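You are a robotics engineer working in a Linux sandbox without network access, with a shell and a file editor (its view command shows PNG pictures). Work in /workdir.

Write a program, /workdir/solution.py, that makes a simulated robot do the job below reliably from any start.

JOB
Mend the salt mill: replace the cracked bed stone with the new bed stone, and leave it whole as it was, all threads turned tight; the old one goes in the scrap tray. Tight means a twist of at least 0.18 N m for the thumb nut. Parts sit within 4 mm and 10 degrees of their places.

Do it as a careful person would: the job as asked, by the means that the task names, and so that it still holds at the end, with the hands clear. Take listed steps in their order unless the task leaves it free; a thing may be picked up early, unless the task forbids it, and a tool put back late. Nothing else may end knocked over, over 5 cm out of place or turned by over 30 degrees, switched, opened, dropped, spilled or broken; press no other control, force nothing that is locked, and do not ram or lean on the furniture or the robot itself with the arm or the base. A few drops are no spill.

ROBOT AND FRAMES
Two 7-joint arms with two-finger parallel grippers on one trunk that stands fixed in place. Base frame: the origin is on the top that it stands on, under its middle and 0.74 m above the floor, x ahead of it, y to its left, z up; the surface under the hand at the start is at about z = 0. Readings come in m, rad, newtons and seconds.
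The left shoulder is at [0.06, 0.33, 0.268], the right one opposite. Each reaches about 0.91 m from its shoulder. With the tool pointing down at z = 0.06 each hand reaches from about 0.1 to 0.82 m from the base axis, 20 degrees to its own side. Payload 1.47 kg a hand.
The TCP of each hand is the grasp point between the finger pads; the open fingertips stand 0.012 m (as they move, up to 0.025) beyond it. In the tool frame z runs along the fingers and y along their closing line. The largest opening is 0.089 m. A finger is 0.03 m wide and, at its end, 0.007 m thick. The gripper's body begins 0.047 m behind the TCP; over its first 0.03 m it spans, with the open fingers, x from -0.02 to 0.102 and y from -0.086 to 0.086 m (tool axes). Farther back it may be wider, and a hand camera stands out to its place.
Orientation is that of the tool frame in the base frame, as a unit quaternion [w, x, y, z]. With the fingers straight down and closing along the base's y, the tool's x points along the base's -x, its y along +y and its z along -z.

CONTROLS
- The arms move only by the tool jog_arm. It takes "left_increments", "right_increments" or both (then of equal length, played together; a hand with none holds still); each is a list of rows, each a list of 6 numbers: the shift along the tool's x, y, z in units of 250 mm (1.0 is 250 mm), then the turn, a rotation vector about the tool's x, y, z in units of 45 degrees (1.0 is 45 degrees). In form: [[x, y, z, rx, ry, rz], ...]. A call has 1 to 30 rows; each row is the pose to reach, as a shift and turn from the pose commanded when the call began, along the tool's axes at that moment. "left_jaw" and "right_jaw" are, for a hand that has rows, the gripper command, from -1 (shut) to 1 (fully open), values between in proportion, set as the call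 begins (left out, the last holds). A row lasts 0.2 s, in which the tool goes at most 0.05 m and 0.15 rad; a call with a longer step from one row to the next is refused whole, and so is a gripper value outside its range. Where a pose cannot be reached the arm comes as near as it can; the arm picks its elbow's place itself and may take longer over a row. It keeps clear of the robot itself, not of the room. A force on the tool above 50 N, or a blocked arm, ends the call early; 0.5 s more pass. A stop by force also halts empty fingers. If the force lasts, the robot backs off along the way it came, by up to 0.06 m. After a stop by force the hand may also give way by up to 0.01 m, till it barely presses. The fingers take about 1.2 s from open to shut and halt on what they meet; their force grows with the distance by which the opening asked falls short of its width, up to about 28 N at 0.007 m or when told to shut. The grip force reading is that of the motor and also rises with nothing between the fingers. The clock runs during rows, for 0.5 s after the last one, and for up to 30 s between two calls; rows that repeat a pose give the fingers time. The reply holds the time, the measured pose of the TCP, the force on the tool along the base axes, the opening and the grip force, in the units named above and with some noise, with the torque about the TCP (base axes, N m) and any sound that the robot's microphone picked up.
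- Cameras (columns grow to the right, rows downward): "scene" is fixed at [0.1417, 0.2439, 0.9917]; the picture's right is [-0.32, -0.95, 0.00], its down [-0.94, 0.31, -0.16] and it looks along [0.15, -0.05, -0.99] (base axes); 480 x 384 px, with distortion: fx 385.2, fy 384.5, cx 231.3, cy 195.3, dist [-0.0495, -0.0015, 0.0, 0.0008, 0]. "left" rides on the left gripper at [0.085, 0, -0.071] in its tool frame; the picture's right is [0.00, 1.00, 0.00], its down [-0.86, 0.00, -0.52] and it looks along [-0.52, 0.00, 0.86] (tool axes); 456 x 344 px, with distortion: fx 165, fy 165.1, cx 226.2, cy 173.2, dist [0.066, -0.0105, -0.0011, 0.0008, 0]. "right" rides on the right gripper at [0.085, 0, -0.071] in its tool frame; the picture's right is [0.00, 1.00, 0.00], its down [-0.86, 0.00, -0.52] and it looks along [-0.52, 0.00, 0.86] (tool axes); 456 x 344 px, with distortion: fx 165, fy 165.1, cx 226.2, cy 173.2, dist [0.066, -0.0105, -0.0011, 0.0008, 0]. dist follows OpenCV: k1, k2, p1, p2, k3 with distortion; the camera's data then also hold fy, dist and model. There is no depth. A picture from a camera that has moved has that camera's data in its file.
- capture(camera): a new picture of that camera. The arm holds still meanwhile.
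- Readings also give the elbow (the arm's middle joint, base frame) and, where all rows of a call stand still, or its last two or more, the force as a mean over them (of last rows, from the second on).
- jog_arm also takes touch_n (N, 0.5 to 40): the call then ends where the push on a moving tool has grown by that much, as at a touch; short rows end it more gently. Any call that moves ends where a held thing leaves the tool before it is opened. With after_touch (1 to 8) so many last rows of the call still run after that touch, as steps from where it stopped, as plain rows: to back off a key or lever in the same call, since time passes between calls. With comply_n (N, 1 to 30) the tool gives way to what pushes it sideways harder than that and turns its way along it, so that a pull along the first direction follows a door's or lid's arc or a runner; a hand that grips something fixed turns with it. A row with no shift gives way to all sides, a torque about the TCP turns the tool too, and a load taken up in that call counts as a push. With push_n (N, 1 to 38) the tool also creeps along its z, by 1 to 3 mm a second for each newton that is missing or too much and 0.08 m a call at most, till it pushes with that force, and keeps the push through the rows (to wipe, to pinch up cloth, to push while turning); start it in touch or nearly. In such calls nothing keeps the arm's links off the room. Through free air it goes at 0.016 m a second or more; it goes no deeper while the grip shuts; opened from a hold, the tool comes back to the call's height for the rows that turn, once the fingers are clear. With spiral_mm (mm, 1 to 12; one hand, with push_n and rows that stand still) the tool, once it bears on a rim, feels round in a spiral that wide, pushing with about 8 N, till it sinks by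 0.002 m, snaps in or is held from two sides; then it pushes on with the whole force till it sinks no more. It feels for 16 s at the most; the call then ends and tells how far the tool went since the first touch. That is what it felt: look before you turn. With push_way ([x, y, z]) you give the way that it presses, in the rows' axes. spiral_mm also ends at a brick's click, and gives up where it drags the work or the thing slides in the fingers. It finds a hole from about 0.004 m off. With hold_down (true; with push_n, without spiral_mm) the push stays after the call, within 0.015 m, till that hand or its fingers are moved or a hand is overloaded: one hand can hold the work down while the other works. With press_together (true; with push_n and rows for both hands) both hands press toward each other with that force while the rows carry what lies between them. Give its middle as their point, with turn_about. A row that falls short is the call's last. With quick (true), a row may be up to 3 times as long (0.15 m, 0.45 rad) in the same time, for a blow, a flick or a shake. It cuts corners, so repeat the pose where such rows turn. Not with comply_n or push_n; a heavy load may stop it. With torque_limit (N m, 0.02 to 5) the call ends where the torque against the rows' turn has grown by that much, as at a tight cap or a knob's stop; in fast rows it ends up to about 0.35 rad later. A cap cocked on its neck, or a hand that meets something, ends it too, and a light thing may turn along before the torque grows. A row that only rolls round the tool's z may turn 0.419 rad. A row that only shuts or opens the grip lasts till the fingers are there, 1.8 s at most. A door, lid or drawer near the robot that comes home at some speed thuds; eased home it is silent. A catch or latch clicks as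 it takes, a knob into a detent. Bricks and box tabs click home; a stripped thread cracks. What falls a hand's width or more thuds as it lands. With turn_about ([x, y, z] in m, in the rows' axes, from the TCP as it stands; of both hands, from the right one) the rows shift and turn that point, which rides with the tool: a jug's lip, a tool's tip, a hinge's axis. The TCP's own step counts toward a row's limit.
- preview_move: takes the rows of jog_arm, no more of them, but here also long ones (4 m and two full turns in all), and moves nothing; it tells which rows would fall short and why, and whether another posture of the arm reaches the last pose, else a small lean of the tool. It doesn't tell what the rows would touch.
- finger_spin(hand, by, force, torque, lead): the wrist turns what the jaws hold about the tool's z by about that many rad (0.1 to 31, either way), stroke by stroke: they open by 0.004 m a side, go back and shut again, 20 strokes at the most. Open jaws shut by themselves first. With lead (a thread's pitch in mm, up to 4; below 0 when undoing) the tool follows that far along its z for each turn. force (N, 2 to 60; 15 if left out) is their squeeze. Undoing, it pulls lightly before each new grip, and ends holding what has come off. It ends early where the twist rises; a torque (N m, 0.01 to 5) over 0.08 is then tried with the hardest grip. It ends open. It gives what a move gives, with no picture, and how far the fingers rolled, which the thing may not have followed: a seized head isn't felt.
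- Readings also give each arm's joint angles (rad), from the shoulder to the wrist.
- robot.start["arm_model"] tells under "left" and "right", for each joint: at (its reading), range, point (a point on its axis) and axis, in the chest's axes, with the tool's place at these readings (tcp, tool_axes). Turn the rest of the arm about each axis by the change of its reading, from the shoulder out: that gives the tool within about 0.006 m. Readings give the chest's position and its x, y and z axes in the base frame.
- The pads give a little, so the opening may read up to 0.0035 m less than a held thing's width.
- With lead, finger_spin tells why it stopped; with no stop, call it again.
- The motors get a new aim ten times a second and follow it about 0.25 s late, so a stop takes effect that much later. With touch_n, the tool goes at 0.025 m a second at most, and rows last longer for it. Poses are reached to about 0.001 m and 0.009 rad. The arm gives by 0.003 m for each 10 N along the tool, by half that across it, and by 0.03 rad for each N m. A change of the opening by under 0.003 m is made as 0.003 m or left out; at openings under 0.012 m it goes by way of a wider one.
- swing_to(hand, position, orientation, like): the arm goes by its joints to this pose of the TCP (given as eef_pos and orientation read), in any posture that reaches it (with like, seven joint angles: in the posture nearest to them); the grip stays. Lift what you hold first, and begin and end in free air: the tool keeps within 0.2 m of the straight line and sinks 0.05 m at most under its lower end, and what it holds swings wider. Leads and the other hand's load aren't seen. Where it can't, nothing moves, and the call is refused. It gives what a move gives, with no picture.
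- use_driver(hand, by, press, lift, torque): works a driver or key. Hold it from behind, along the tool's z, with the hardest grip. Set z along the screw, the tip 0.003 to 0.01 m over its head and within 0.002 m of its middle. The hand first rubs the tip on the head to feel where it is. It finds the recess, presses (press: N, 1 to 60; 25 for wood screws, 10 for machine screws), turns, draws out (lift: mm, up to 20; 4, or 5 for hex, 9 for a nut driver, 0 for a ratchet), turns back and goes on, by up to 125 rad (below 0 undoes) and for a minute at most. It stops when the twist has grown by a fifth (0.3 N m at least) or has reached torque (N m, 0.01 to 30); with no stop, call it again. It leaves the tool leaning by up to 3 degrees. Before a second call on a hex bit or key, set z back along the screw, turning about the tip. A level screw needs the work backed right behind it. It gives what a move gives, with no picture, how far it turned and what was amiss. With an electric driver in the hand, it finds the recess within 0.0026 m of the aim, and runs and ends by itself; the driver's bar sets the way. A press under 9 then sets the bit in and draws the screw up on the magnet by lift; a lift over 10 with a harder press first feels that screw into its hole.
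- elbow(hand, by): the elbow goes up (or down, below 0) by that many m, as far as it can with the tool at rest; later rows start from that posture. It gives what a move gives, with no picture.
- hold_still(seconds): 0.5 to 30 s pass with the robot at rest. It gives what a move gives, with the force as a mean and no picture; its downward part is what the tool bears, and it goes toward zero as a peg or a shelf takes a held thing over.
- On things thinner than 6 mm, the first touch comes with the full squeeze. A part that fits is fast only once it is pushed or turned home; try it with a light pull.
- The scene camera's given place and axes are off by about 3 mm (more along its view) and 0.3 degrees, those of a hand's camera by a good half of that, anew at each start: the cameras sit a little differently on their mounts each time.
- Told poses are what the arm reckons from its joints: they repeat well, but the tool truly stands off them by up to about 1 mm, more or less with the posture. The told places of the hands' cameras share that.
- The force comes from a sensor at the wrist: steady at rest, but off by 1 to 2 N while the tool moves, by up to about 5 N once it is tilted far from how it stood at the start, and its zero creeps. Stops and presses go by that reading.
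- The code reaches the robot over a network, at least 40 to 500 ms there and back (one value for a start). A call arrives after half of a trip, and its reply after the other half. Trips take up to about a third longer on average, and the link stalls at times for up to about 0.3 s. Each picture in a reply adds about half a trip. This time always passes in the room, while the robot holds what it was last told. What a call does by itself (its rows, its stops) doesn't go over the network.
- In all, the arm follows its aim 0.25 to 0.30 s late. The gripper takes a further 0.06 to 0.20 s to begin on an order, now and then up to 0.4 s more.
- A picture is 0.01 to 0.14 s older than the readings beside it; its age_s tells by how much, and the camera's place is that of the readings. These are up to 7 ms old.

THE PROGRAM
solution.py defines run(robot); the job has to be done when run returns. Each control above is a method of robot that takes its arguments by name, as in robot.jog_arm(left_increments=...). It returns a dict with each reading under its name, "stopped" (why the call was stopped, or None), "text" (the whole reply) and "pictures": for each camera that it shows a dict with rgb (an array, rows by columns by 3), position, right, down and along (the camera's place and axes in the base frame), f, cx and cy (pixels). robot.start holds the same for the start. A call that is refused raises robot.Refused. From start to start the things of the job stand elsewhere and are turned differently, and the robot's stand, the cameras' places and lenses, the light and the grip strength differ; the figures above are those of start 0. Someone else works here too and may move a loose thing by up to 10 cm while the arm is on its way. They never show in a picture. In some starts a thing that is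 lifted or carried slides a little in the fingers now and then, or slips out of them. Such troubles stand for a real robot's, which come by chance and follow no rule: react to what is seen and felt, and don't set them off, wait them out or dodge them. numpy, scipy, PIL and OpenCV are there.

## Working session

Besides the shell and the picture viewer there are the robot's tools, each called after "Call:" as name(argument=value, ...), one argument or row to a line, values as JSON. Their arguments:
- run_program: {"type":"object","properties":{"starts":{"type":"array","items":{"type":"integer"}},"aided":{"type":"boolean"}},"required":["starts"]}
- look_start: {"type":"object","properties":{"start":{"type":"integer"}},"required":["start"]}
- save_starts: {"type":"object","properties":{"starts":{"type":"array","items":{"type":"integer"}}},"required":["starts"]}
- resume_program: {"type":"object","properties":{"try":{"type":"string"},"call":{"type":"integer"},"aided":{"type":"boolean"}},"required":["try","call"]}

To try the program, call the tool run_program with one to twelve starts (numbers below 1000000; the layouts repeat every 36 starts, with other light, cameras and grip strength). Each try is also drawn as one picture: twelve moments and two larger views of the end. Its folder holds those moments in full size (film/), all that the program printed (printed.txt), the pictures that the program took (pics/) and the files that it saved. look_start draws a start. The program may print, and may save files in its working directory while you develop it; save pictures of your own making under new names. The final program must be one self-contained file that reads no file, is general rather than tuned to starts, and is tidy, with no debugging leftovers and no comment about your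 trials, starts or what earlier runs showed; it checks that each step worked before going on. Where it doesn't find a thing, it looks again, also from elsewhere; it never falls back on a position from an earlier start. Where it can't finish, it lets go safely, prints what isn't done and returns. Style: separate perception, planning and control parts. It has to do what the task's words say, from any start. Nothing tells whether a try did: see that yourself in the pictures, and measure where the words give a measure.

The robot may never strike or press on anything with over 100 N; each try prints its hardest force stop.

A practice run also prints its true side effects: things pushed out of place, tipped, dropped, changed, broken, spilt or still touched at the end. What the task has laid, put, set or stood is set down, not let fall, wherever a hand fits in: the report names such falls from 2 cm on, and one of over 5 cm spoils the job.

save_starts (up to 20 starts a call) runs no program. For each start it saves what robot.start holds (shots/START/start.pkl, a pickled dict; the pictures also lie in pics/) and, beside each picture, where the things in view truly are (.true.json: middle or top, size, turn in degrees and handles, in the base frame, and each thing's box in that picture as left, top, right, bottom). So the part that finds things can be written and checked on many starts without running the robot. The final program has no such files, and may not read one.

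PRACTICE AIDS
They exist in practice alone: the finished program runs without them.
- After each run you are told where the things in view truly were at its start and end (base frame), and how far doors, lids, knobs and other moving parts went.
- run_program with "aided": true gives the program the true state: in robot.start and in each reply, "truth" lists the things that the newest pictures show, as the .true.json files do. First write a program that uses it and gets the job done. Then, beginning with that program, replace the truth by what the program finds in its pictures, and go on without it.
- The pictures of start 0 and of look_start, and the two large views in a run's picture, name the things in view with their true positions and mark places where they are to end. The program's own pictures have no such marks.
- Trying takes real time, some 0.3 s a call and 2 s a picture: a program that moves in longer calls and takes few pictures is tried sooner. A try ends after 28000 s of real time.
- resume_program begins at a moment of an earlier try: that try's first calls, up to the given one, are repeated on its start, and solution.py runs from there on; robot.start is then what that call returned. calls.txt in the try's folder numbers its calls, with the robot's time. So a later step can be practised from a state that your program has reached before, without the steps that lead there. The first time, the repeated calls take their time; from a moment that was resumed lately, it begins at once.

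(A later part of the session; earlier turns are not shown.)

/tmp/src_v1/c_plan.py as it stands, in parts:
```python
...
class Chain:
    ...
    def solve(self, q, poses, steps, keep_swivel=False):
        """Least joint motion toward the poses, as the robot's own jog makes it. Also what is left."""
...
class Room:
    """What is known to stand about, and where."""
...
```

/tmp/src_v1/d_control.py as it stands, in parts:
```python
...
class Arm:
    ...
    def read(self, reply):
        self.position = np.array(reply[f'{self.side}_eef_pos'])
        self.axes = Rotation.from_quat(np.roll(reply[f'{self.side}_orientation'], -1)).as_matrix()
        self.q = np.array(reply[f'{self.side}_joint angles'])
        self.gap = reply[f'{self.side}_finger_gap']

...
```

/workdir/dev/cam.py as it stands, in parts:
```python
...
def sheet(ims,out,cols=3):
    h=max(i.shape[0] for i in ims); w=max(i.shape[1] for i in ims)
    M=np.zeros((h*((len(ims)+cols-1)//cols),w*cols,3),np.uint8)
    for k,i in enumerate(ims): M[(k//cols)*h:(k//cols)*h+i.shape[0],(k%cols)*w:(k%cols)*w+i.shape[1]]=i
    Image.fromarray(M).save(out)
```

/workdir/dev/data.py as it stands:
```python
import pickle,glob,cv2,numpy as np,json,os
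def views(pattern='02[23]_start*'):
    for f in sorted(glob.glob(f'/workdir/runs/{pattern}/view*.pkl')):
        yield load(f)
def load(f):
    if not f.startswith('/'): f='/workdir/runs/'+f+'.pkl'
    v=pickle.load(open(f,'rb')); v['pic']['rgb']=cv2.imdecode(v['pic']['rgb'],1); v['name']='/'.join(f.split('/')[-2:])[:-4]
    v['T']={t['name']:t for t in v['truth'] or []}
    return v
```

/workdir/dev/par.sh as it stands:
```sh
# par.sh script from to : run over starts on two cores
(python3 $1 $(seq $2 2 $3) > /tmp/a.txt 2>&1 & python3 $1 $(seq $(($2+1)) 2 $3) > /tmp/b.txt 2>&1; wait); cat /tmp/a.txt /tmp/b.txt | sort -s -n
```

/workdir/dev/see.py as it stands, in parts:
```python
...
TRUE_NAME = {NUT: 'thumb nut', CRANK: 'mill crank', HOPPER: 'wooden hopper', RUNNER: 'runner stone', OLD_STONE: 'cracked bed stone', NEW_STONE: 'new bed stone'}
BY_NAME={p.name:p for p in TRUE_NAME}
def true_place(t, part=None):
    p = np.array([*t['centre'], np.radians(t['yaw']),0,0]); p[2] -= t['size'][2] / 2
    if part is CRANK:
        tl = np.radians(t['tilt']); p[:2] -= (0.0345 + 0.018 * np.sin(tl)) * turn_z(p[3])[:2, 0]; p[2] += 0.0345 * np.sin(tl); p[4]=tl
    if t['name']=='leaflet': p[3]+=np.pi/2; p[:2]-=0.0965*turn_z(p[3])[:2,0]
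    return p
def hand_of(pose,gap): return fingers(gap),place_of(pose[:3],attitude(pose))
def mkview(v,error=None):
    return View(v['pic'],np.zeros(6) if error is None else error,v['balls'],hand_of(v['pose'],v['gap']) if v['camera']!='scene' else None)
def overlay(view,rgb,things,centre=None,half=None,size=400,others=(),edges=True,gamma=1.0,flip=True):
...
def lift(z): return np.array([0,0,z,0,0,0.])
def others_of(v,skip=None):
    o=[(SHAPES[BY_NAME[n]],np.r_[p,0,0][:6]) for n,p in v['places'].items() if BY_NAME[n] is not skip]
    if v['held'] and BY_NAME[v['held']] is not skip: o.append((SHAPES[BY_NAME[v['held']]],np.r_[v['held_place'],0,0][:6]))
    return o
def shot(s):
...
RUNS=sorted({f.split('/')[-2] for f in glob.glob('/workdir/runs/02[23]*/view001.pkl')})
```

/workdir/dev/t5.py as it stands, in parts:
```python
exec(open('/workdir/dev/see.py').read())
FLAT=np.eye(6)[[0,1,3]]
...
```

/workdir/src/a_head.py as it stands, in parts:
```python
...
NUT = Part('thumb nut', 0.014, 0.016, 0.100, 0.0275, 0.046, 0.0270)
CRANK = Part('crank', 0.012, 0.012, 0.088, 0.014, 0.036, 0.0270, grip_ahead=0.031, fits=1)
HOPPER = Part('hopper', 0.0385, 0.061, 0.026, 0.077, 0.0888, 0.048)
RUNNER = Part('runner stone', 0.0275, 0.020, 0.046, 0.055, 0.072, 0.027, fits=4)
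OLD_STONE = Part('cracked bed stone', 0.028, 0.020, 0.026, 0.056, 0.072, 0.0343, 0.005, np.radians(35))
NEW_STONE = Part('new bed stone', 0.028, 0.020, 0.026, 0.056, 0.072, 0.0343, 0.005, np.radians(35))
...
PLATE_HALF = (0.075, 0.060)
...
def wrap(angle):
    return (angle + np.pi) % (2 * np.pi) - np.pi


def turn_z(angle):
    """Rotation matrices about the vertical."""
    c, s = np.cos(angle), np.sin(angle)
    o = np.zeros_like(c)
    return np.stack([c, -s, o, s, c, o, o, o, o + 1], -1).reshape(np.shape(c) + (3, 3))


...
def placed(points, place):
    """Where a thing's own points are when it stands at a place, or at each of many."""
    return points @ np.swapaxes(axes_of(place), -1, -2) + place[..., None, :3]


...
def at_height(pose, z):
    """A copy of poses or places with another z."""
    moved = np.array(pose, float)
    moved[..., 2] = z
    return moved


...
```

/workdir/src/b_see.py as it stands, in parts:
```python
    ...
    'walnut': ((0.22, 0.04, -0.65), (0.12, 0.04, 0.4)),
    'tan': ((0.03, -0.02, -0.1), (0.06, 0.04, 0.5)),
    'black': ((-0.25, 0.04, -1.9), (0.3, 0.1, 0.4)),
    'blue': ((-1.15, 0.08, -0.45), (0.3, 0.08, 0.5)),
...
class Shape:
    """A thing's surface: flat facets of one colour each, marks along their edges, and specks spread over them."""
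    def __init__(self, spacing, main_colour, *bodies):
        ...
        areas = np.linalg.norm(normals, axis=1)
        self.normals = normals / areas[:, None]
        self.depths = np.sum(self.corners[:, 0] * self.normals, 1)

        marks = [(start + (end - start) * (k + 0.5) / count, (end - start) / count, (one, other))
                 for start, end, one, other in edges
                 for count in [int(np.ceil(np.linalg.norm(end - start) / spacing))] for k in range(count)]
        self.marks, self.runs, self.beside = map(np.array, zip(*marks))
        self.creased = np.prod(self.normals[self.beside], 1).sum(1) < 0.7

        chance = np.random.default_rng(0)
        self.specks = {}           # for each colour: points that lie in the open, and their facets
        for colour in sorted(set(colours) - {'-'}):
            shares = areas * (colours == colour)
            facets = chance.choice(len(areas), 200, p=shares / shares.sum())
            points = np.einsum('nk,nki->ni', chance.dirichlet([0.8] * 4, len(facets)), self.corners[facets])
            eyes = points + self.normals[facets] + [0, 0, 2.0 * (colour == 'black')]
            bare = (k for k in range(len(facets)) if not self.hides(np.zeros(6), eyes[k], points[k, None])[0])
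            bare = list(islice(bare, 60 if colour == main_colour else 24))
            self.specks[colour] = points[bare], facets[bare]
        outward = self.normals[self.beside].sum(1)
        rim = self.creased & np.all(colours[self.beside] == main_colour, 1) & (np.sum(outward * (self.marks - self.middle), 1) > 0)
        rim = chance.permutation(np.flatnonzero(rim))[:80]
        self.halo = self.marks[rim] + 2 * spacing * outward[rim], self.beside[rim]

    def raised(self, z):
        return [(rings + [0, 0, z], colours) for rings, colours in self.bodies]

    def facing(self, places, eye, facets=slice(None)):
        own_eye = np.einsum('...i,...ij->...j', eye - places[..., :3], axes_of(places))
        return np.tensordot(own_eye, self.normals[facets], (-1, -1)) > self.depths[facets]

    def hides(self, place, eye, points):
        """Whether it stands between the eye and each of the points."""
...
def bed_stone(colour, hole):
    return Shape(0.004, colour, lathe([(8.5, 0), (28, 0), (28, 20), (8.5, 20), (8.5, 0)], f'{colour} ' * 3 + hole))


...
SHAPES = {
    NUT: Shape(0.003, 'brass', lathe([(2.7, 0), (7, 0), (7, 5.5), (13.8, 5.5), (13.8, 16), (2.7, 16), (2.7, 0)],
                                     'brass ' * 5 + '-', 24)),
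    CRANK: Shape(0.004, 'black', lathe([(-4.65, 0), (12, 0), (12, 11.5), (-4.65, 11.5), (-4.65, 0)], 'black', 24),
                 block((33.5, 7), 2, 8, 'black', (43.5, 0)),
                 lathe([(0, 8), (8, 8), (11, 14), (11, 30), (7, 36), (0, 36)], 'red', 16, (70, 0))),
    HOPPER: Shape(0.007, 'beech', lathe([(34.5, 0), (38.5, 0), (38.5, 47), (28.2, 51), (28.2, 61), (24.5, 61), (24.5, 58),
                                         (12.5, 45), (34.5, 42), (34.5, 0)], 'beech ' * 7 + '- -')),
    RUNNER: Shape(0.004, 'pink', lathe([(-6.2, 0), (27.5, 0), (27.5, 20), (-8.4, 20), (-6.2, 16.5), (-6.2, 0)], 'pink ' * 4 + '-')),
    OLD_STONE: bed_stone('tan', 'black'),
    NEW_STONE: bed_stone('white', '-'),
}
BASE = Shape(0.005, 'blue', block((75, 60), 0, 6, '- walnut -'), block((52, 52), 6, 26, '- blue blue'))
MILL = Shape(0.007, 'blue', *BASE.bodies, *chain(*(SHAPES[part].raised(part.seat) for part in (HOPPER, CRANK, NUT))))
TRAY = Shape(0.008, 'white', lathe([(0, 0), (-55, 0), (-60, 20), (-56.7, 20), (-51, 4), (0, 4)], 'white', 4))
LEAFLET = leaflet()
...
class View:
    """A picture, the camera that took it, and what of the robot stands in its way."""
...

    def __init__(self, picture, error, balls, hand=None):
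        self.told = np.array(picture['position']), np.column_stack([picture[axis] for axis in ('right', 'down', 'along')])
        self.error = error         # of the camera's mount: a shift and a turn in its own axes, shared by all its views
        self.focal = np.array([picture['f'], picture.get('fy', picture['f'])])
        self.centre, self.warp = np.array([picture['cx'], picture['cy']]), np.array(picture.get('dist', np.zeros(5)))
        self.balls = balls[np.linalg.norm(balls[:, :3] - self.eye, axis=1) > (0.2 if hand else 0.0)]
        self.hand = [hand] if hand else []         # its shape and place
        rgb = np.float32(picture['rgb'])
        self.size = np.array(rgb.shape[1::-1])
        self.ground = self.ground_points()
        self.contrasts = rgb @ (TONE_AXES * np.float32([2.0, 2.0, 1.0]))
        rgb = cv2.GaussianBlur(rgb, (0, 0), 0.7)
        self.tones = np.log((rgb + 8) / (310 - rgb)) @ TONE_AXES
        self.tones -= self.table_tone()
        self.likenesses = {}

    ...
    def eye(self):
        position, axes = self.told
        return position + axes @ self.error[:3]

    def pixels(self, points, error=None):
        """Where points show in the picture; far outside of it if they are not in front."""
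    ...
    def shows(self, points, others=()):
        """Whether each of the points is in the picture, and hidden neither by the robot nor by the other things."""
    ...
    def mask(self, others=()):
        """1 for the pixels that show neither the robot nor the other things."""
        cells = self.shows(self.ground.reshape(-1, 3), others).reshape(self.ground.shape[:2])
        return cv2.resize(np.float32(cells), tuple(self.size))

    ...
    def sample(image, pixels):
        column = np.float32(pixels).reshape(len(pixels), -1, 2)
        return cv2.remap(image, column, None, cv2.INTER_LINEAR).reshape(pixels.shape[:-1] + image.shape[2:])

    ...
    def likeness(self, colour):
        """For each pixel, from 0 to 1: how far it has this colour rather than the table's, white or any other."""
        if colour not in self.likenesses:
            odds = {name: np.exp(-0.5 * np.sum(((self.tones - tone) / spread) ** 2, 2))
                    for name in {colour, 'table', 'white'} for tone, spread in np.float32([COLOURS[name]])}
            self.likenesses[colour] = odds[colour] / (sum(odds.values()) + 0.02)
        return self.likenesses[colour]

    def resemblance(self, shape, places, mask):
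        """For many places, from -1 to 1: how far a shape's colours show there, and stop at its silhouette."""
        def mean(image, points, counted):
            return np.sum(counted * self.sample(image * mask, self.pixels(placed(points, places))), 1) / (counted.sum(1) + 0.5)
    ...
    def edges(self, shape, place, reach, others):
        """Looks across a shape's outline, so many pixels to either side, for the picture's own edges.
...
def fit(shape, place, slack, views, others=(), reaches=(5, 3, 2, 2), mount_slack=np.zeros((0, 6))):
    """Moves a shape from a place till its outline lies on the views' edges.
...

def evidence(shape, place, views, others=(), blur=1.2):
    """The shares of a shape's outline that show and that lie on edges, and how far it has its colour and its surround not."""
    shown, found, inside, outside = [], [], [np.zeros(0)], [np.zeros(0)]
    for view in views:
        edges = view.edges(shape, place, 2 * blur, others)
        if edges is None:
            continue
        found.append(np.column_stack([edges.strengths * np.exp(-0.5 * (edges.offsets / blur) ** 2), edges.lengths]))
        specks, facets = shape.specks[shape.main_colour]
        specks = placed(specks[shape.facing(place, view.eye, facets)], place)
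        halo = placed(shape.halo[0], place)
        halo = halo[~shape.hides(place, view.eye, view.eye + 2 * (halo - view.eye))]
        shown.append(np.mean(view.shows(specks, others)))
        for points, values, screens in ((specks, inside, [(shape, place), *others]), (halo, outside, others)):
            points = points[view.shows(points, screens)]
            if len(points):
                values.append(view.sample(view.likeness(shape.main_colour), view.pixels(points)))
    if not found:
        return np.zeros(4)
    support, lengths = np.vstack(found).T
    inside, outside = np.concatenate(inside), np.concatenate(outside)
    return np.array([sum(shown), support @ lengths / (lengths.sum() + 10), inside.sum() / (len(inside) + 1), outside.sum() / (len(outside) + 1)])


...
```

```bash
cd /workdir; cat >> dev/see.py <<'E'
MOUNT_SLACK=np.diag([0.002]*3+[0.004]*3)
FLAT=np.eye(6)[[0,1,3]]
GAUGE=Shape(0.004,'blue',*BASE.bodies,*SHAPES[NUT].raised(NUT.seat))
def calibrate(V):
    C=[v for v in V if v['caller'][-2]=='get_ready']; err=np.zeros(6); W=[mkview(v,err) for v in C]
    m=np.r_[C[0]['mill'],0,0][:6]; o=[(SHAPES[p],m+lift(p.seat)) for p in (CRANK,HOPPER)]
    r=fit(GAUGE,m,FLAT*[[0.01],[0.01],[0.05]],W,o,(6,4,3,2,2),MOUNT_SLACK)
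    return err,r,m,W,C
E
cat > dev/t.py <<'E'
exec(open('/workdir/dev/see.py').read())
import collections,time
acc=collections.defaultdict(list)
def rings(name,shape,place,w,others,centre=(0,0),square=False):
    e=w.edges(shape,place,3,others)
    if e is None: return
    p0=w.pixels(placed(e.marks,place)); c=np.zeros((len(e.marks),3))
    if shape is SHAPES[CRANK]: c[e.marks[:,0]>0.05,0]=0.07
    rel=(e.marks-c)*[1,1,0]; rad=np.linalg.norm(rel,axis=1); u=rel/rad[:,None]
    sq=np.abs(rel).max(1); issq=square|((shape is SHAPES[RUNNER])&(rad<0.012))|((shape is SHAPES[CRANK])&(rad<0.008)&(c[:,0]==0))
    u=np.where(issq[:,None],np.sign(rel)*(np.abs(rel)==sq[:,None]),u); rad=np.where(issq,sq,rad)
    if shape is BASE: k=np.argmax(np.abs(rel[:,:2])/np.where(e.marks[:,2:]<0.0061,PLATE_HALF,1),1); u=np.eye(3)[k]*np.sign(rel); rad=np.abs((u*rel).sum(1))
    J=np.column_stack([((w.pixels(placed(e.marks+d*1e-4,place))-p0)*e.normals).sum(1)/0.1 for d in (u,np.array([0,0,1.]))])
    for i in range(len(rad)): acc[name,int(c[i,0]>0),round(rad[i]*2000)/2,round(e.marks[i,2]*1000,1)].append((*J[i],e.offsets[i],e.strengths[i]*min(1,e.lengths[i]/4)))
errs=collections.defaultdict(list)
for run in RUNS:
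    V=list(views(run)); t0=time.time(); err,r,m,W,C=calibrate(V)
    print(run,'mount',(err[:3]*1000).round(1),np.degrees(err[3:]).round(2),'mill',((r-m)[:2]*1000).round(2),np.degrees((r-m)[3]).round(2),evidence(MILL,r,W,[],2.0).round(2))
    o=[(SHAPES[p],r+lift(p.seat)) for p in (CRANK,HOPPER)]
    for w in W:
        rings('base',BASE,r,w,o,square=True); rings('nut on',SHAPES[NUT],r+lift(0.1),w,o)
    for v in V:
        w=mkview(v,err); step=v['step']
        part=next((p for p in TRUE_NAME if p.name in step),None)
        if part is None or TRUE_NAME[part] not in v['T']: continue
        t=v['T'][TRUE_NAME[part]]
        if t['tilt']>3: continue
        tp=true_place(t,part); o=others_of(v,part)+[(BASE,r)]; held=bool(v['held']); on=not held and tp[2]>0.01
        if not held and not on: tp[2]=0.004*(part is OLD_STONE)
        f=fit(SHAPES[part],tp,np.diag([0.003,0.003,0.003*(held or on),0.1*bool(part.fits),0,0]),[w],o,(4,3,2,2))
        if not held and not on: rings(part.name,SHAPES[part],f,w,o)
        errs[part.name,'held' if held else 'on' if on else 'far' if w.eye[2]-tp[2]>0.17 else 'near'].append(np.r_[(f-tp)[:3]@turn_z(v['pose'][3])*1000,np.degrees(f-tp)[3],evidence(SHAPES[part],f,[w],o,2.0)])
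for k,x in sorted(errs.items()): x=np.array(x); print(k[0][:8],k[1],len(x),x.mean(0)[:4].round(1),x.std(0)[:4].round(1),'ev min',x[:,4:7].min(0).round(2),x[:,7].max().round(2),'mean',x[:,4:].mean(0).round(2))
if len(sys.argv)>1:
  for k,x in sorted(acc.items()):
    x=np.array(x)
    if x[:,3].sum()<50: continue
    d=np.zeros(2)
    for sc in (2,1,0.6,0.6):
        wt=x[:,3]/(1+((x[:,2]-x[:,:2]@d)/sc)**2)**2; d=np.linalg.solve((x[:,:2].T*wt)@x[:,:2]+2*np.eye(2),(x[:,:2].T*wt)@x[:,2])
    print(k,len(x),'dr,dz',d.round(2),'inl',round(wt.sum()/x[:,3].sum(),2),'str',x[:,3].mean().round(2))
E
python3 dev/t.py r | sed 's/np.float64//g'
```

```text
022_start23 mount [ 0.3  3.2 -2.1] [0.02 0.02 0.01] mill [ 0.03 -1.  ] 0.26 [5.   0.78 0.78 0.01]
022_start26 mount [-0.9  0.6 -2.1] [-0.08  0.19  0.14] mill [-1.42  0.98] 0.74 [5.   0.81 0.82 0.  ]
023_start12 mount [-2.1  0.7 -0.1] [0.02 0.08 0.09] mill [-0.9  -0.07] -0.01 [5.   0.81 0.8  0.  ]
023_start16 mount [1.3 1.4 4.7] [-0.03 -0.   -0.03] mill [0.66 0.64] 0.07 [5.   0.77 0.81 0.  ]
023_start26 mount [-1.   0.5 -2. ] [-0.13  0.2   0.15] mill [-1.43  0.87] 0.71 [5.   0.81 0.81 0.  ]
023_start30 mount [ 1.4  3.8 -1.6] [ 0.1   0.01 -0.03] mill [-0.39 -0.27] 0.14 [5.   0.76 0.81 0.  ]
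023_start31 mount [-0.1  2.1 -3.7] [-0.01  0.03  0.03] mill [-1.19  0.48] -0.0 [5.   0.82 0.8  0.01]
023_start35 mount [-0.5  2.1 -3.1] [0.13 0.03 0.03] mill [ 1.09 -0.44] 0.03 [5.   0.75 0.82 0.01]
023_start4 mount [-0.2  0.4 -0.7] [-0.12  0.09  0.06] mill [-0.18  0.11] 0.12 [5.   0.77 0.82 0.  ]
023_start9 mount [0.4 0.9 2.6] [-0.05  0.12  0.06] mill [ 0.9  -0.25] -0.07 [5.   0.82 0.83 0.01]
cracked  far 9 [ 0.4 -0.3  0.   0. ] [0.7 0.5 0.  0. ] ev min [1.   0.85 0.45] 0.0 mean [1.   0.87 0.48 0.  ]
cracked  held 9 [ 0.9 -0.4 -1.3  0. ] [0.7 0.6 0.7 0. ] ev min [1.   0.73 0.29] 0.18 mean [1.   0.83 0.37 0.13]
crank far 9 [0.1 0.5 0.  0. ] [0.4 0.5 0.  0.2] ev min [1.   0.83 0.83] 0.13 mean [1.   0.86 0.86 0.11]
crank held 12 [ 0.7  0.2  0.  -0.1] [0.5 0.8 0.4 0.3] ev min [1.   0.79 0.68] 0.07 mean [1.   0.82 0.79 0.03]
crank near 8 [0.4 0.3 0.  0. ] [0.3 0.6 0.  0.2] ev min [1.   0.84 0.84] 0.03 mean [1.   0.86 0.88 0.03]
hopper far 9 [-0.3  0.2  0.   0. ] [0.5 0.5 0.  0. ] ev min [1.   0.73 0.88] 0.09 mean [1.   0.78 0.91 0.05]
hopper held 17 [-0.   0.2  0.3  0. ] [0.8 0.8 0.4 0. ] ev min [1.   0.61 0.68] 0.1 mean [1.   0.69 0.81 0.03]
hopper near 9 [0.2 0.4 0.  0. ] [0.6 0.5 0.  0. ] ev min [1.   0.64 0.83] 0.1 mean [1.   0.71 0.89 0.05]
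hopper on 7 [ 0.1 -0.3 -0.5  0. ] [0.4 0.7 0.2 0. ] ev min [1.   0.75 0.66] 0.16 mean [1.   0.8  0.74 0.07]
new bed  far 24 [0.2 0.4 0.  0. ] [0.6 0.8 0.  0. ] ev min [1.   0.87 0.74] 0.09 mean [1.   0.9  0.91 0.03]
new bed  held 8 [ 0.5 -0.1  0.1  0. ] [1.1 0.7 0.5 0. ] ev min [1.   0.84 0.89] 0.04 mean [1.   0.86 0.91 0.01]
new bed  near 2 [ 1.3 -0.6  0.   0. ] [0.  0.6 0.  0. ] ev min [1.   0.89 0.88] 0.05 mean [1.   0.9  0.9  0.03]
new bed  on 8 [ 0.4 -0.2  1.2  0. ] [1.2 0.5 0.5 0. ] ev min [1.   0.79 0.82] 0.0 mean [1.   0.83 0.91 0.  ]
runner s far 9 [-0.6  0.3  0.  -0.2] [0.6 0.6 0.  0.3] ev min [1.   0.68 0.8 ] 0.06 mean [1.   0.75 0.9  0.03]
runner s held 17 [ 0.8  0.1 -1.  -0.2] [0.7 0.7 0.4 2.1] ev min [1.   0.57 0.91] 0.04 mean [1.   0.62 0.93 0.01]
runner s near 9 [-1.1  0.2  0.  -0.7] [0.9 0.6 0.  1.3] ev min [1.   0.65 0.85] 0.02 mean [1.   0.71 0.91 0.01]
runner s on 8 [-0.9 -0.3  1.1  0.1] [0.8 0.6 0.8 0.8] ev min [1.   0.73 0.72] 0.04 mean [1.   0.76 0.77 0.02]
thumb nu far 12 [0.  0.3 0.  0. ] [0.5 0.6 0.  0. ] ev min [1.   0.79 0.66] 0.03 mean [1.   0.81 0.8  0.02]
thumb nu held 16 [0.3 0.3 0.3 0. ] [0.7 0.6 0.5 0. ] ev min [0.96 0.83 0.65] 0.03 mean [1.   0.88 0.71 0.01]
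thumb nu near 6 [0.3 0.2 0.  0. ] [0.5 0.8 0.  0. ] ev min [1.   0.83 0.74] 0.03 mean [1.   0.86 0.8  0.01]
thumb nu on 6 [ 0.  -0.1  0.4  0. ] [0.4 0.7 0.3 0. ] ev min [0.96 0.84 0.79] 0.05 mean [0.99 0.87 0.84 0.03]
('base', 0, 52.0, (6.0)) 946 dr,dz [-0.14  0.26] inl 0.65 str 0.95
('base', 0, 52.0, (26.0)) 2675 dr,dz [ 0.23 -1.13] inl 0.56 str 0.94
('base', 0, 60.0, (0.0)) 630 dr,dz [-0.19  0.07] inl 0.48 str 0.7
('base', 0, 60.0, (6.0)) 1810 dr,dz [-0.02 -0.36] inl 0.45 str 0.69
('base', 0, 75.0, (0.0)) 134 dr,dz [-0.07  0.02] inl 0.72 str 0.82
('base', 0, 75.0, (6.0)) 1732 dr,dz [ 0.02 -0.09] inl 0.72 str 0.71
('cracked bed stone', 0, 8.5, (20.0)) 288 dr,dz [-0.38 -0.02] inl 0.83 str 0.27
('cracked bed stone', 0, 28.0, (20.0)) 576 dr,dz [-0.24 -0.08] inl 0.8 str 0.41
('crank', 0, 4.5, (0.0)) 235 dr,dz [0.14 0.04] inl 0.37 str 0.27
('crank', 0, 4.5, (11.5)) 408 dr,dz [-0.05 -0.26] inl 0.72 str 0.35
('crank', 0, 12.0, (0.0)) 170 dr,dz [-0.27 -0.03] inl 0.87 str 0.73
('crank', 0, 12.0, (11.5)) 408 dr,dz [-0.08 -0.39] inl 0.58 str 0.68
('crank', 1, 7.0, (36.0)) 272 dr,dz [0.2  0.06] inl 0.63 str 0.46
('crank', 1, 11.0, (14.0)) 156 dr,dz [-0.32 -0.15] inl 0.64 str 0.33
('crank', 1, 11.0, (30.0)) 176 dr,dz [-0.1   0.08] inl 0.75 str 0.34
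('hopper', 0, 12.5, (45.0)) 576 dr,dz [ 0.01 -0.36] inl 0.65 str 0.57
('hopper', 0, 24.5, (61.0)) 576 dr,dz [-0.08  0.14] inl 0.81 str 0.89
('hopper', 0, 28.0, (51.0)) 216 dr,dz [-0.28 -0.61] inl 0.4 str 0.78
('hopper', 0, 28.0, (61.0)) 576 dr,dz [0.04 0.25] inl 0.69 str 0.77
('hopper', 0, 38.5, (0.0)) 384 dr,dz [-0.01 -0.16] inl 0.7 str 0.64
('hopper', 0, 38.5, (47.0)) 996 dr,dz [ 0.08 -1.85] inl 0.53 str 0.57
('new bed stone', 0, 8.5, (0.0)) 479 dr,dz [0.45 0.02] inl 0.48 str 0.31
('new bed stone', 0, 8.5, (20.0)) 832 dr,dz [-0.17  0.4 ] inl 0.72 str 0.35
('new bed stone', 0, 28.0, (20.0)) 1664 dr,dz [-0.02 -0.23] inl 0.78 str 0.56
('nut on', 0, 2.5, (16.0)) 1200 dr,dz [-0.18  0.07] inl 0.5 str 0.19
('nut on', 0, 13.5, (5.5)) 1060 dr,dz [ 0.01 -0.34] inl 0.72 str 0.47
('nut on', 0, 13.5, (16.0)) 2400 dr,dz [0.06 0.18] inl 0.73 str 0.48
('runner stone', 0, 6.0, (16.5)) 248 dr,dz [-0.58  0.28] inl 0.44 str 0.34
('runner stone', 0, 8.5, (20.0)) 576 dr,dz [0.04 1.88] inl 0.39 str 0.38
('runner stone', 0, 27.5, (0.0)) 446 dr,dz [-0.33  0.96] inl 0.52 str 0.49
('runner stone', 0, 27.5, (20.0)) 1152 dr,dz [ 0.26 -0.4 ] inl 0.65 str 0.54
('thumb nut', 0, 2.5, (16.0)) 432 dr,dz [-0.16  0.12] inl 0.77 str 0.14
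('thumb nut', 0, 13.5, (5.5)) 372 dr,dz [-0.26 -0.44] inl 0.43 str 0.33
('thumb nut', 0, 13.5, (16.0)) 864 dr,dz [0.03 0.02] inl 0.84 str 0.36
```

```bash
cd /workdir; sed -i "s/block((52, 52), 6, 26,/block((52, 52), 6, 25,/; s/(38.5, 47), (28.2, 51)/(38.5, 45.2), (28.2, 50.4)/; s/(12, 11.5), (-4.65, 11.5)/(12, 11.2), (-4.65, 11.2)/" src/b_see.py; python3 dev/t.py r | sed 's/np.float64//g' | grep -E "mount|base|runner|hopper"; cat > dev/t2.py <<'E'
exec(open('/workdir/dev/see.py').read())
ims=[]
for run,ns in (('023_start9',(17,18)),('023_start4',None),('023_start30',None)):
    V=list(views(run)); err,r,m,W,C=calibrate(V)
    for v in V:
        if v['step']=='fit the runner stone' and (v['held'] or v['pose'][2]<0.1):
            w=mkview(v,err); t=v['T']['runner stone']; tp=true_place(t); 
            ims.append(overlay(w,v['pic']['rgb'],[(SHAPES[RUNNER],tp)],t['centre'],0.034,500,gamma=1.3))
sheet(ims[:6],'dev/v.png',3)
E
python3 dev/t2.py
```

```text
022_start23 mount [ 0.3  3.4 -1.8] [0.11 0.02 0.01] mill [ 0.05 -0.99] 0.25 [5.   0.78 0.77 0.01]
022_start26 mount [-0.9  0.8 -1.8] [0.   0.17 0.13] mill [-1.41  0.98] 0.73 [5.   0.8  0.81 0.  ]
023_start12 mount [-2.1  0.8  0.1] [0.09 0.07 0.09] mill [-0.89 -0.07] -0.02 [5.   0.81 0.8  0.  ]
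023_start16 mount [1.2 1.6 5.1] [ 0.06  0.01 -0.02] mill [0.67 0.63] 0.07 [5.   0.78 0.8  0.  ]
023_start26 mount [-0.9  0.7 -1.7] [-0.05  0.17  0.13] mill [-1.41  0.86] 0.69 [5.  0.8 0.8 0. ]
023_start30 mount [ 1.5  4.  -1.3] [ 0.17  0.   -0.03] mill [-0.38 -0.26] 0.11 [5.   0.76 0.81 0.  ]
023_start31 mount [-0.2  2.3 -3.5] [0.06 0.04 0.03] mill [-1.2   0.48] -0.01 [5.   0.82 0.79 0.01]
023_start35 mount [-0.5  2.3 -2.7] [0.23 0.03 0.03] mill [ 1.11 -0.45] 0.06 [5.   0.74 0.82 0.01]
023_start4 mount [-0.1  0.6 -0.4] [-0.05  0.08  0.05] mill [-0.16  0.1 ] 0.09 [5.   0.77 0.8  0.  ]
023_start9 mount [0.4 1.1 2.9] [0.04 0.11 0.06] mill [ 0.9  -0.26] -0.07 [5.   0.82 0.82 0.01]
hopper far 9 [-0.3  0.2  0.   0. ] [0.5 0.5 0.  0. ] ev min [1.   0.74 0.88] 0.09 mean [1.   0.78 0.91 0.05]
hopper held 17 [ 0.2  0.3 -0.   0. ] [0.7 0.8 0.4 0. ] ev min [1.   0.62 0.63] 0.11 mean [1.   0.71 0.79 0.04]
hopper near 9 [0.2 0.4 0.  0. ] [0.6 0.5 0.  0. ] ev min [1.   0.64 0.81] 0.11 mean [1.   0.71 0.89 0.05]
hopper on 7 [ 0.  -0.3 -0.4  0. ] [0.4 0.7 0.3 0. ] ev min [1.   0.75 0.7 ] 0.16 mean [1.   0.8  0.74 0.07]
runner s far 9 [-0.7  0.3  0.  -0.3] [0.6 0.6 0.  0.3] ev min [1.   0.68 0.81] 0.05 mean [1.   0.76 0.9  0.03]
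runner s held 17 [ 1.   0.1 -1.3 -0.1] [0.7 0.7 0.4 2.2] ev min [1.   0.57 0.91] 0.05 mean [1.   0.62 0.93 0.02]
runner s near 9 [-1.3  0.2  0.  -0.4] [0.9 0.6 0.  1.2] ev min [1.   0.64 0.84] 0.01 mean [1.   0.71 0.91 0.01]
runner s on 8 [-0.9 -0.3  0.9  0.1] [0.8 0.6 0.7 0.8] ev min [1.   0.73 0.72] 0.04 mean [1.   0.76 0.77 0.02]
('base', 0, 52.0, (6.0)) 946 dr,dz [-0.13  0.24] inl 0.65 str 0.95
('base', 0, 52.0, (25.0)) 2676 dr,dz [ 0.26 -0.5 ] inl 0.56 str 0.94
('base', 0, 60.0, (0.0)) 630 dr,dz [-0.19  0.07] inl 0.48 str 0.7
('base', 0, 60.0, (6.0)) 1816 dr,dz [-0.02 -0.45] inl 0.45 str 0.68
('base', 0, 75.0, (0.0)) 134 dr,dz [-0.07  0.02] inl 0.72 str 0.82
('base', 0, 75.0, (6.0)) 1772 dr,dz [ 0.02 -0.37] inl 0.73 str 0.71
('hopper', 0, 12.5, (45.0)) 576 dr,dz [-0.02 -0.44] inl 0.65 str 0.58
('hopper', 0, 24.5, (61.0)) 576 dr,dz [-0.13  0.04] inl 0.81 str 0.89
('hopper', 0, 28.0, (50.4)) 216 dr,dz [-0.4  -0.37] inl 0.42 str 0.78
('hopper', 0, 28.0, (61.0)) 576 dr,dz [-0.02  0.16] inl 0.69 str 0.77
('hopper', 0, 38.5, (0.0)) 380 dr,dz [-0.01 -0.16] inl 0.71 str 0.64
('hopper', 0, 38.5, (45.2)) 975 dr,dz [ 0.16 -0.72] inl 0.57 str 0.57
('runner stone', 0, 6.0, (16.5)) 248 dr,dz [-0.61  0.31] inl 0.44 str 0.34
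('runner stone', 0, 8.5, (20.0)) 576 dr,dz [0.01 1.99] inl 0.38 str 0.38
('runner stone', 0, 27.5, (0.0)) 442 dr,dz [-0.45  0.99] inl 0.48 str 0.49
('runner stone', 0, 27.5, (20.0)) 1152 dr,dz [ 0.16 -0.23] inl 0.65 str 0.54
```

View /workdir/dev/v.png

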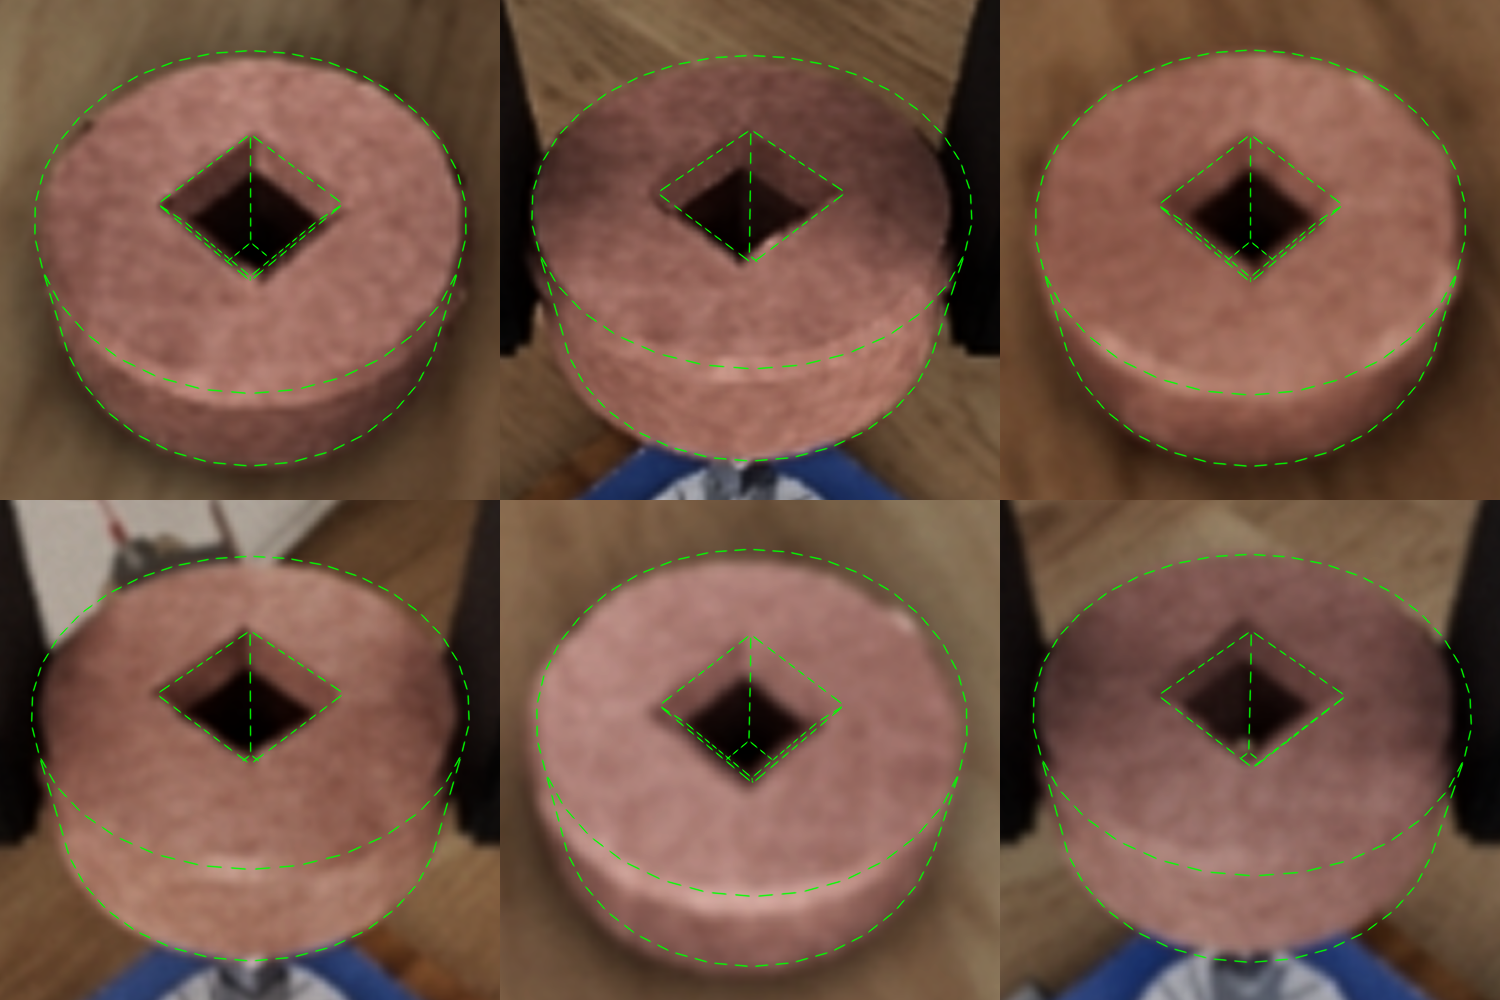

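```bash
cd /workdir; sed -i "s/(-6.2, 0), (27.5, 0), (27.5, 20), (-8.4, 20), (-6.2, 16.5), (-6.2, 0)/(-6.2, 0), (27.3, 0.5), (27.3, 19.2), (-8.5, 20), (-6.2, 16.5), (-6.2, 0)/; s/sum(1) < 0.7$/sum(1) < 0.86/; s/(38.5, 45.2), (28.2, 50.4)/(38.5, 44.7), (28.1, 50.2)/" src/b_see.py; python3 dev/t.py r | sed 's/np.float64//g' | grep -E "runner|hopper|crank"
```

```text
crank far 9 [-0.   0.5  0.   0. ] [0.4 0.5 0.  0.2] ev min [1.   0.81 0.86] 0.13 mean [1.   0.83 0.88 0.11]
crank held 12 [ 1.   0.2 -0.3 -0.1] [0.4 0.8 0.4 0.2] ev min [1.   0.79 0.72] 0.07 mean [1.   0.8  0.83 0.03]
crank near 8 [0.5 0.3 0.  0.1] [0.4 0.6 0.  0.2] ev min [1.   0.81 0.87] 0.04 mean [1.   0.84 0.9  0.03]
hopper far 9 [-0.2  0.2  0.   0. ] [0.5 0.5 0.  0. ] ev min [1.   0.75 0.88] 0.09 mean [1.   0.79 0.91 0.05]
hopper held 17 [ 0.2  0.2 -0.   0. ] [0.7 0.8 0.4 0. ] ev min [1.   0.59 0.64] 0.11 mean [1.   0.67 0.79 0.04]
hopper near 9 [0.2 0.4 0.  0. ] [0.6 0.5 0.  0. ] ev min [1.   0.62 0.81] 0.1 mean [1.   0.7  0.89 0.05]
hopper on 7 [-0.  -0.3 -0.   0. ] [0.4 0.6 0.4 0. ] ev min [1.   0.76 0.67] 0.15 mean [1.   0.81 0.74 0.07]
runner s far 9 [-0.6  0.4  0.  -0.2] [0.6 0.6 0.  0.3] ev min [1.   0.69 0.8 ] 0.05 mean [1.   0.76 0.91 0.04]
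runner s held 17 [-0.8  0.2  0.8 -0.2] [0.8 0.8 0.3 1.2] ev min [1.   0.58 0.9 ] 0.04 mean [1.   0.66 0.93 0.01]
runner s near 9 [-0.5  0.5  0.  -1.1] [0.9 0.6 0.  0.8] ev min [1.   0.68 0.88] 0.04 mean [1.   0.74 0.93 0.02]
runner s on 8 [-1.1 -0.3  2.1  0.2] [0.8 0.6 0.6 0.7] ev min [1.   0.7  0.75] 0.04 mean [1.   0.74 0.79 0.02]
('crank', 0, 4.5, (0.0)) 235 dr,dz [0.11 0.02] inl 0.37 str 0.27
('crank', 0, 4.5, (11.2)) 408 dr,dz [-0.04  0.05] inl 0.71 str 0.35
('crank', 0, 12.0, (0.0)) 170 dr,dz [-0.28 -0.06] inl 0.86 str 0.73
('crank', 0, 12.0, (11.2)) 408 dr,dz [-0.06 -0.3 ] inl 0.59 str 0.68
('crank', 1, 7.0, (36.0)) 272 dr,dz [ 0.18 -0.15] inl 0.63 str 0.46
('crank', 1, 11.0, (14.0)) 162 dr,dz [-0.3  -0.19] inl 0.62 str 0.33
('crank', 1, 11.0, (30.0)) 448 dr,dz [ 0.05 -0.25] inl 0.54 str 0.3
('hopper', 0, 12.5, (45.0)) 576 dr,dz [-0.02 -0.45] inl 0.65 str 0.58
('hopper', 0, 24.5, (58.0)) 344 dr,dz [-0.03  2.65] inl 0.72 str 0.86
('hopper', 0, 24.5, (61.0)) 576 dr,dz [-0.12  0.02] inl 0.81 str 0.89
('hopper', 0, 28.0, (50.2)) 214 dr,dz [-0.35 -0.31] inl 0.42 str 0.79
('hopper', 0, 28.0, (61.0)) 576 dr,dz [-0.02  0.15] inl 0.69 str 0.77
('hopper', 0, 38.5, (0.0)) 382 dr,dz [ 0.01 -0.12] inl 0.71 str 0.64
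('hopper', 0, 38.5, (44.7)) 971 dr,dz [ 0.2  -0.44] inl 0.56 str 0.57
('runner stone', 0, 6.0, (16.5)) 560 dr,dz [-0.23  0.65] inl 0.63 str 0.33
('runner stone', 0, 8.5, (20.0)) 576 dr,dz [-0.06  1.03] inl 0.38 str 0.39
('runner stone', 0, 27.0, (0.5)) 448 dr,dz [0.14 0.14] inl 0.63 str 0.49
('runner stone', 0, 27.0, (19.2)) 1152 dr,dz [ 0.61 -0.61] inl 0.64 str 0.53
```

```bash
cd /workdir; python3 - <<'E'
s=open('src/b_see.py').read()
s=s.replace("(27.3, 0.5), (27.3, 19.2), (-8.5, 20), (-6.2, 16.5), (-6.2, 0)], 'pink ' * 4 + '-')),","(27.4, 0.5), (27.6, 18.7), (-8.3, 20), (-6, 17), (-6.2, 0)], 'pink ' * 4 + '-')),")
s=s.replace("""(28.2, 61), (24.5, 61), (24.5, 58),
                                         (12.5, 45), (34.5, 42), (34.5, 0)], 'beech ' * 7 + '- -')),""","""(28.2, 61), (24.5, 61),
                                         (12.5, 44.6), (34.5, 42), (34.5, 0)], 'beech ' * 6 + '- -')),""")
s=s.replace("    'tan': ((0.03, -0.02, -0.1), (0.06, 0.04, 0.5)),\n","").replace("bed_stone('tan', 'black')","bed_stone('table', 'black')")
s=s.replace("rim = chance.permutation(np.flatnonzero(rim))[:80]","rim = chance.permutation(np.flatnonzero(rim))[:80 * (main_colour != 'table')]")
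s=s.replace("""    def __init__(self, picture, error, balls, hand=None):""","""    def __init__(self, picture, error, balls, hand=None, held=None):""")
s=s.replace("""        self.hand = [hand] if hand else []         # its shape and place
""","""        self.hand, self.held = ([shape_and_place] if shape_and_place else [] for shape_and_place in (hand, held))
""")
s=s.replace('''        column = np.float32(pixels).reshape(len(pixels), -1, 2)
        return cv2.remap''','''        if not pixels.size:
            return np.zeros(pixels.shape[:-1] + image.shape[2:])
        column = np.float32(pixels).reshape(len(pixels), -1, 2)
        return cv2.remap''')
i=s.index('def evidence(')
s=s[:i]+'''def evidence(shape, place, views, others):
    """From 0 to 1, how well the views bear a place out: the shape must show, lie on edges, and stand out in its colour."""
    shown, found, length, inside, outside = 0.0, 0.0, 10.0, [], []
    for view in views:
        edges = view.edges(shape, place, 4, others)
        specks, facets = shape.specks[shape.main_colour]
        specks, halo = placed(specks[shape.facing(place, view.eye, facets)], place), placed(shape.halo[0], place)
        if edges is None or not len(specks):
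            continue
        found += (edges.strengths * np.exp(-0.5 * (edges.offsets / 2) ** 2)) @ edges.lengths
        length += edges.lengths.sum()
        shown += np.mean(view.shows(specks, others))
        specks = specks[view.shows(specks, [(shape, place), *others])]
        halo = halo[view.shows(halo, others) & ~shape.hides(place, view.eye, 2 * halo - view.eye)]
        inside += list(view.sample(view.likeness(shape.main_colour), view.pixels(specks)))
        outside += list(view.sample(view.likeness(shape.main_colour), view.pixels(halo)))
    contrast = sum(inside) / (len(inside) + 1) - sum(outside) / (len(outside) + 1)
    return found / length * min(1.0, shown / 0.7) * min(1.0, contrast / 0.65)


def guesses(shape, places, views, others, count=4):
    """Yields the few places, each near one of those given, where the views most resemble a shape."""
    masks = [view.mask(others) for view in views]

    def scores(places):
        return np.concatenate([sum(view.resemblance(shape, some, mask) for view, mask in zip(views, masks))
                               for some in np.array_split(places, len(places) // 2000 + 1)])

    def middles(places):
        return placed(shape.middle[None], places)[:, 0]
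    chance, merit = np.random.default_rng(0), scores(places) if len(places) else np.zeros(1)
    for _ in range(count):
        if merit.max() <= 0:
            return
        best = places[merit.argmax(), None]
        merit[np.linalg.norm(middles(places) - middles(best), axis=1) < 4 * shape.spacing] = 0
        for shift, turn, quarters in ((1.0, 0.2, 4), (0.6, 0.1, 1), (0.3, 0.05, 1)):
            trials = np.tile(best, (300, 1))
            trials[1:, 3] += chance.normal(0, turn, 299) + chance.integers(quarters, size=299) * np.pi / 2
            trials[:, :3] += middles(best) - middles(trials)
            trials[1:, :2] += chance.normal(0, shift * shape.spacing, (299, 2))
            best = trials[scores(trials).argmax(), None]
        yield best[0]


def spread(shape, middle, radius, views, turns):
    """Places on the table round a middle, in each of the turns, where some view shows the shape's colour."""
    step = 1.6 * shape.spacing
    offsets = np.moveaxis(np.mgrid[-radius:radius:step, -radius:radius:step, 0:1], 0, -1)[:, :, 0]
    points = offsets + [*middle[:2], shape.specks[shape.main_colour][0][:, 2].mean()]
    colour = np.max([view.sample(view.likeness(shape.main_colour), view.pixels(points)) for view in views], 0)
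    points = points[(cv2.blur(colour, (7, 7)) > 0.12) & (np.linalg.norm(offsets, axis=2) < radius)]
    places = []
    for turn in turns:
        rest = np.r_[0.0, 0.0, 0.0, turn]
        rest[:3] -= *placed(shape.middle[None], rest)[0, :2], placed(shape.corners[:, 0], rest)[:, 2].min()
        places.append(np.c_[points[:, :2], np.zeros((len(points), 4))] + rest)
    return np.vstack(places)


def yaws(count, symmetry=1, roll=0.0):
    return [(yaw, 0.0, roll) for yaw in np.arange(count) * 2 * np.pi / count / symmetry]


class Eyes:
    """Finds the things of the room in views."""
    LIKELY, SURE = 0.5, 0.62       # evidence
    LOOSE = np.diag([0.008, 0.008, 0, 0.1, 0, 0])
    MOUNT_SLACK = np.diag([0.002] * 3 + [0.004] * 3)
    WORK_AREA = np.array([0.2, 0.0]), 0.75
    GAUGE = Shape(0.004, 'blue', *BASE.bodies, *SHAPES[NUT].raised(NUT.seat))      # what has no play on the mill

    def __init__(self, room):
        self.room = room
        self.errors = {camera: np.zeros(6) for camera in ('scene', 'left', 'right')}

    def things(self, views, but=()):
        """The shapes and places of what may hide a thing that is sought."""
        room = self.room
        known = [(LEAFLET, room.leaflet), (BASE, room.mill), (TRAY, room.tray), *views[-1].held]
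        known += [(SHAPES[part], place) for part, place in room.places.items()]
        return [(shape, place) for shape, place in known if place is not None and shape not in but]

    def best(self, shape, places, slack, views, others, enough=1.0):
        """Fits a shape from each of the places, till one is good enough. Gives the best, or None."""
        top, best = self.LIKELY, None
        for place in places:
            place = fit(shape, place, slack, views, others)
            merit = evidence(shape, place, views, others)
            if merit > top:
                top, best = merit, place
            if top > enough:
                break
        return best

    def seek(self, shape, turns, views, area=WORK_AREA, expected=None, but=()):
        """An upright thing on the table: where it is expected, or else anywhere in an area."""
        others = self.things(views, [shape, *but])
        place = None if expected is None else self.best(shape, [expected], self.LOOSE, views, others)
        if place is None or evidence(shape, place, views, others) < self.SURE:
            found = guesses(shape, spread(shape, *area, views, turns), views, others, 6)
            place = self.best(shape, chain([place] if place is not None else [], found), self.LOOSE, views, others, 0.75)
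        return place

    def put_mill(self, place):
        self.room.mill = place
        self.room.places.update({part: at_height(place, part.seat) for part in (NUT, CRANK, HOPPER, RUNNER, OLD_STONE)})

    def survey(self, views):
        """Looks for all things that are not known yet; tells whether all now are."""
        room = self.room
        if room.leaflet is None:
            room.leaflet = self.seek(LEAFLET, yaws(30), views)
        if room.mill is None and (mill := self.seek(MILL, yaws(4, 4), views)) is not None:
            self.put_mill(mill)
        if room.tray is None:
            room.tray = self.seek(TRAY, yaws(3, 4), views)
        if NEW_STONE not in room.places and (stone := self.seek(SHAPES[NEW_STONE], yaws(1), views)) is not None:
            room.places[NEW_STONE] = stone
        return all(place is not None for place in (room.leaflet, room.mill, room.tray, room.places.get(NEW_STONE)))

    def measure_mill(self, views):
        """Measures the whole mill in close views; with several, the mount of their camera too."""
        room, own = self.room, [BASE, *SHAPES.values()]
        mill = self.seek(MILL, yaws(4, 4), views, (room.mill, 0.08), room.mill, own)
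        if mill is None:
            return False
        if len(views) > 2:
            views[0].error[:] = 0
            others = [(SHAPES[part], at_height(mill, part.seat)) for part in (HOPPER, CRANK)] + self.things(views, own)
            mill = fit(self.GAUGE, mill, self.LOOSE, views, others, (6, 4, 3, 2, 2), self.MOUNT_SLACK)
        self.put_mill(mill)
        return True


'''
open('src/b_see.py','w').write(s)
s=open('dev/see.py').read()
s=s.replace("return View(v['pic'],np.zeros(6) if error is None else error,v['balls'],hand_of(v['pose'],v['gap']) if v['camera']!='scene' else None)","return View(v['pic'],np.zeros(6) if error is None else error,v['balls'],hand_of(v['pose'],v['gap']) if v['camera']!='scene' else None,v['held'] and (SHAPES[BY_NAME[v['held']]],np.r_[v['held_place'],0,0][:6]))")
open('dev/see.py','w').write(s)
E
cat > dev/t5.py <<'E'
exec(open('/workdir/dev/see.py').read())
for s in map(int,sys.argv[1:]):
    st,T,W=shot(s); t0=time.time(); room=Room(); eyes=Eyes(room); ok=eyes.survey(W); out=f'{s:4d} {ok!s:5} {time.time()-t0:4.1f}s'; bad=False
    for name,p,shape,sym in (('leaflet',room.leaflet,LEAFLET,1),('thumb nut',room.mill,MILL,1),('scrap tray',room.tray,TRAY,4),('new bed stone',room.places.get(NEW_STONE),SHAPES[NEW_STONE],1e6)):
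        if p is None: out+=f' | {name[:5]} none'+(' (listed)' if name in T else ''); bad=True; continue
        e=evidence(shape,p,W,eyes.things(W,[shape,*([BASE,*SHAPES.values()] if shape is MILL else [])]))
        if name not in T: out+=f' | {e:.2f} ? {p[[0,1,3]].round(2)}'; bad=True; continue
        d=p-true_place(T[name]); dist=np.linalg.norm(d[:2])*1000; a=np.degrees(wrap(sym*d[3])/sym)
        out+=f' | {e:.2f} {dist:.0f} {a:.0f}'+(' WRONG' if dist>20 or abs(a)>8 else ''); bad|=dist>20 or abs(a)>8 or e<0.6
    if bad or os.environ.get('ALL'): print(out,flush=True)
E
export OMP_NUM_THREADS=1 OPENBLAS_NUM_THREADS=1; time sh dev/par.sh dev/t5.py 0 35
```

```text
   1 False  8.3s | leafl none | 0.73 12 1 | 0.68 0 0 | 0.75 3 -0
   4 True   8.1s | 0.80 1 -0 | 0.72 2 0 | 0.54 4 6 | 0.72 2 -0
   5 False  8.9s | 0.70 3 2 | 0.69 4 1 | 0.61 5 6 | new b none (listed)
   8 False  5.2s | 0.89 3 1 | 0.79 2 0 | 0.76 1 1 | new b none (listed)
  11 True   7.2s | 0.75 8 -0 | 0.60 8 -82 WRONG | 0.71 1 2 | 0.84 7 -0
  12 True   8.0s | 0.84 1 0 | 0.74 2 0 | 0.75 ? [ 0.14 -0.04  0.1 ] | 0.88 3 0
  29 True   8.5s | 0.80 2 1 | 0.73 2 -1 | 0.52 400 -8 WRONG | 0.83 2 0
  31 False  7.0s | leafl none | 0.76 2 0 | 0.76 2 2 | 0.80 3 0
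  34 True   6.5s | 0.89 2 0 | 0.70 3 -0 | 0.79 ? [0.13 0.13 1.1 ] | 0.81 2 -0
real	2m8.919s
user	4m7.534s
sys	0m2.541s
```

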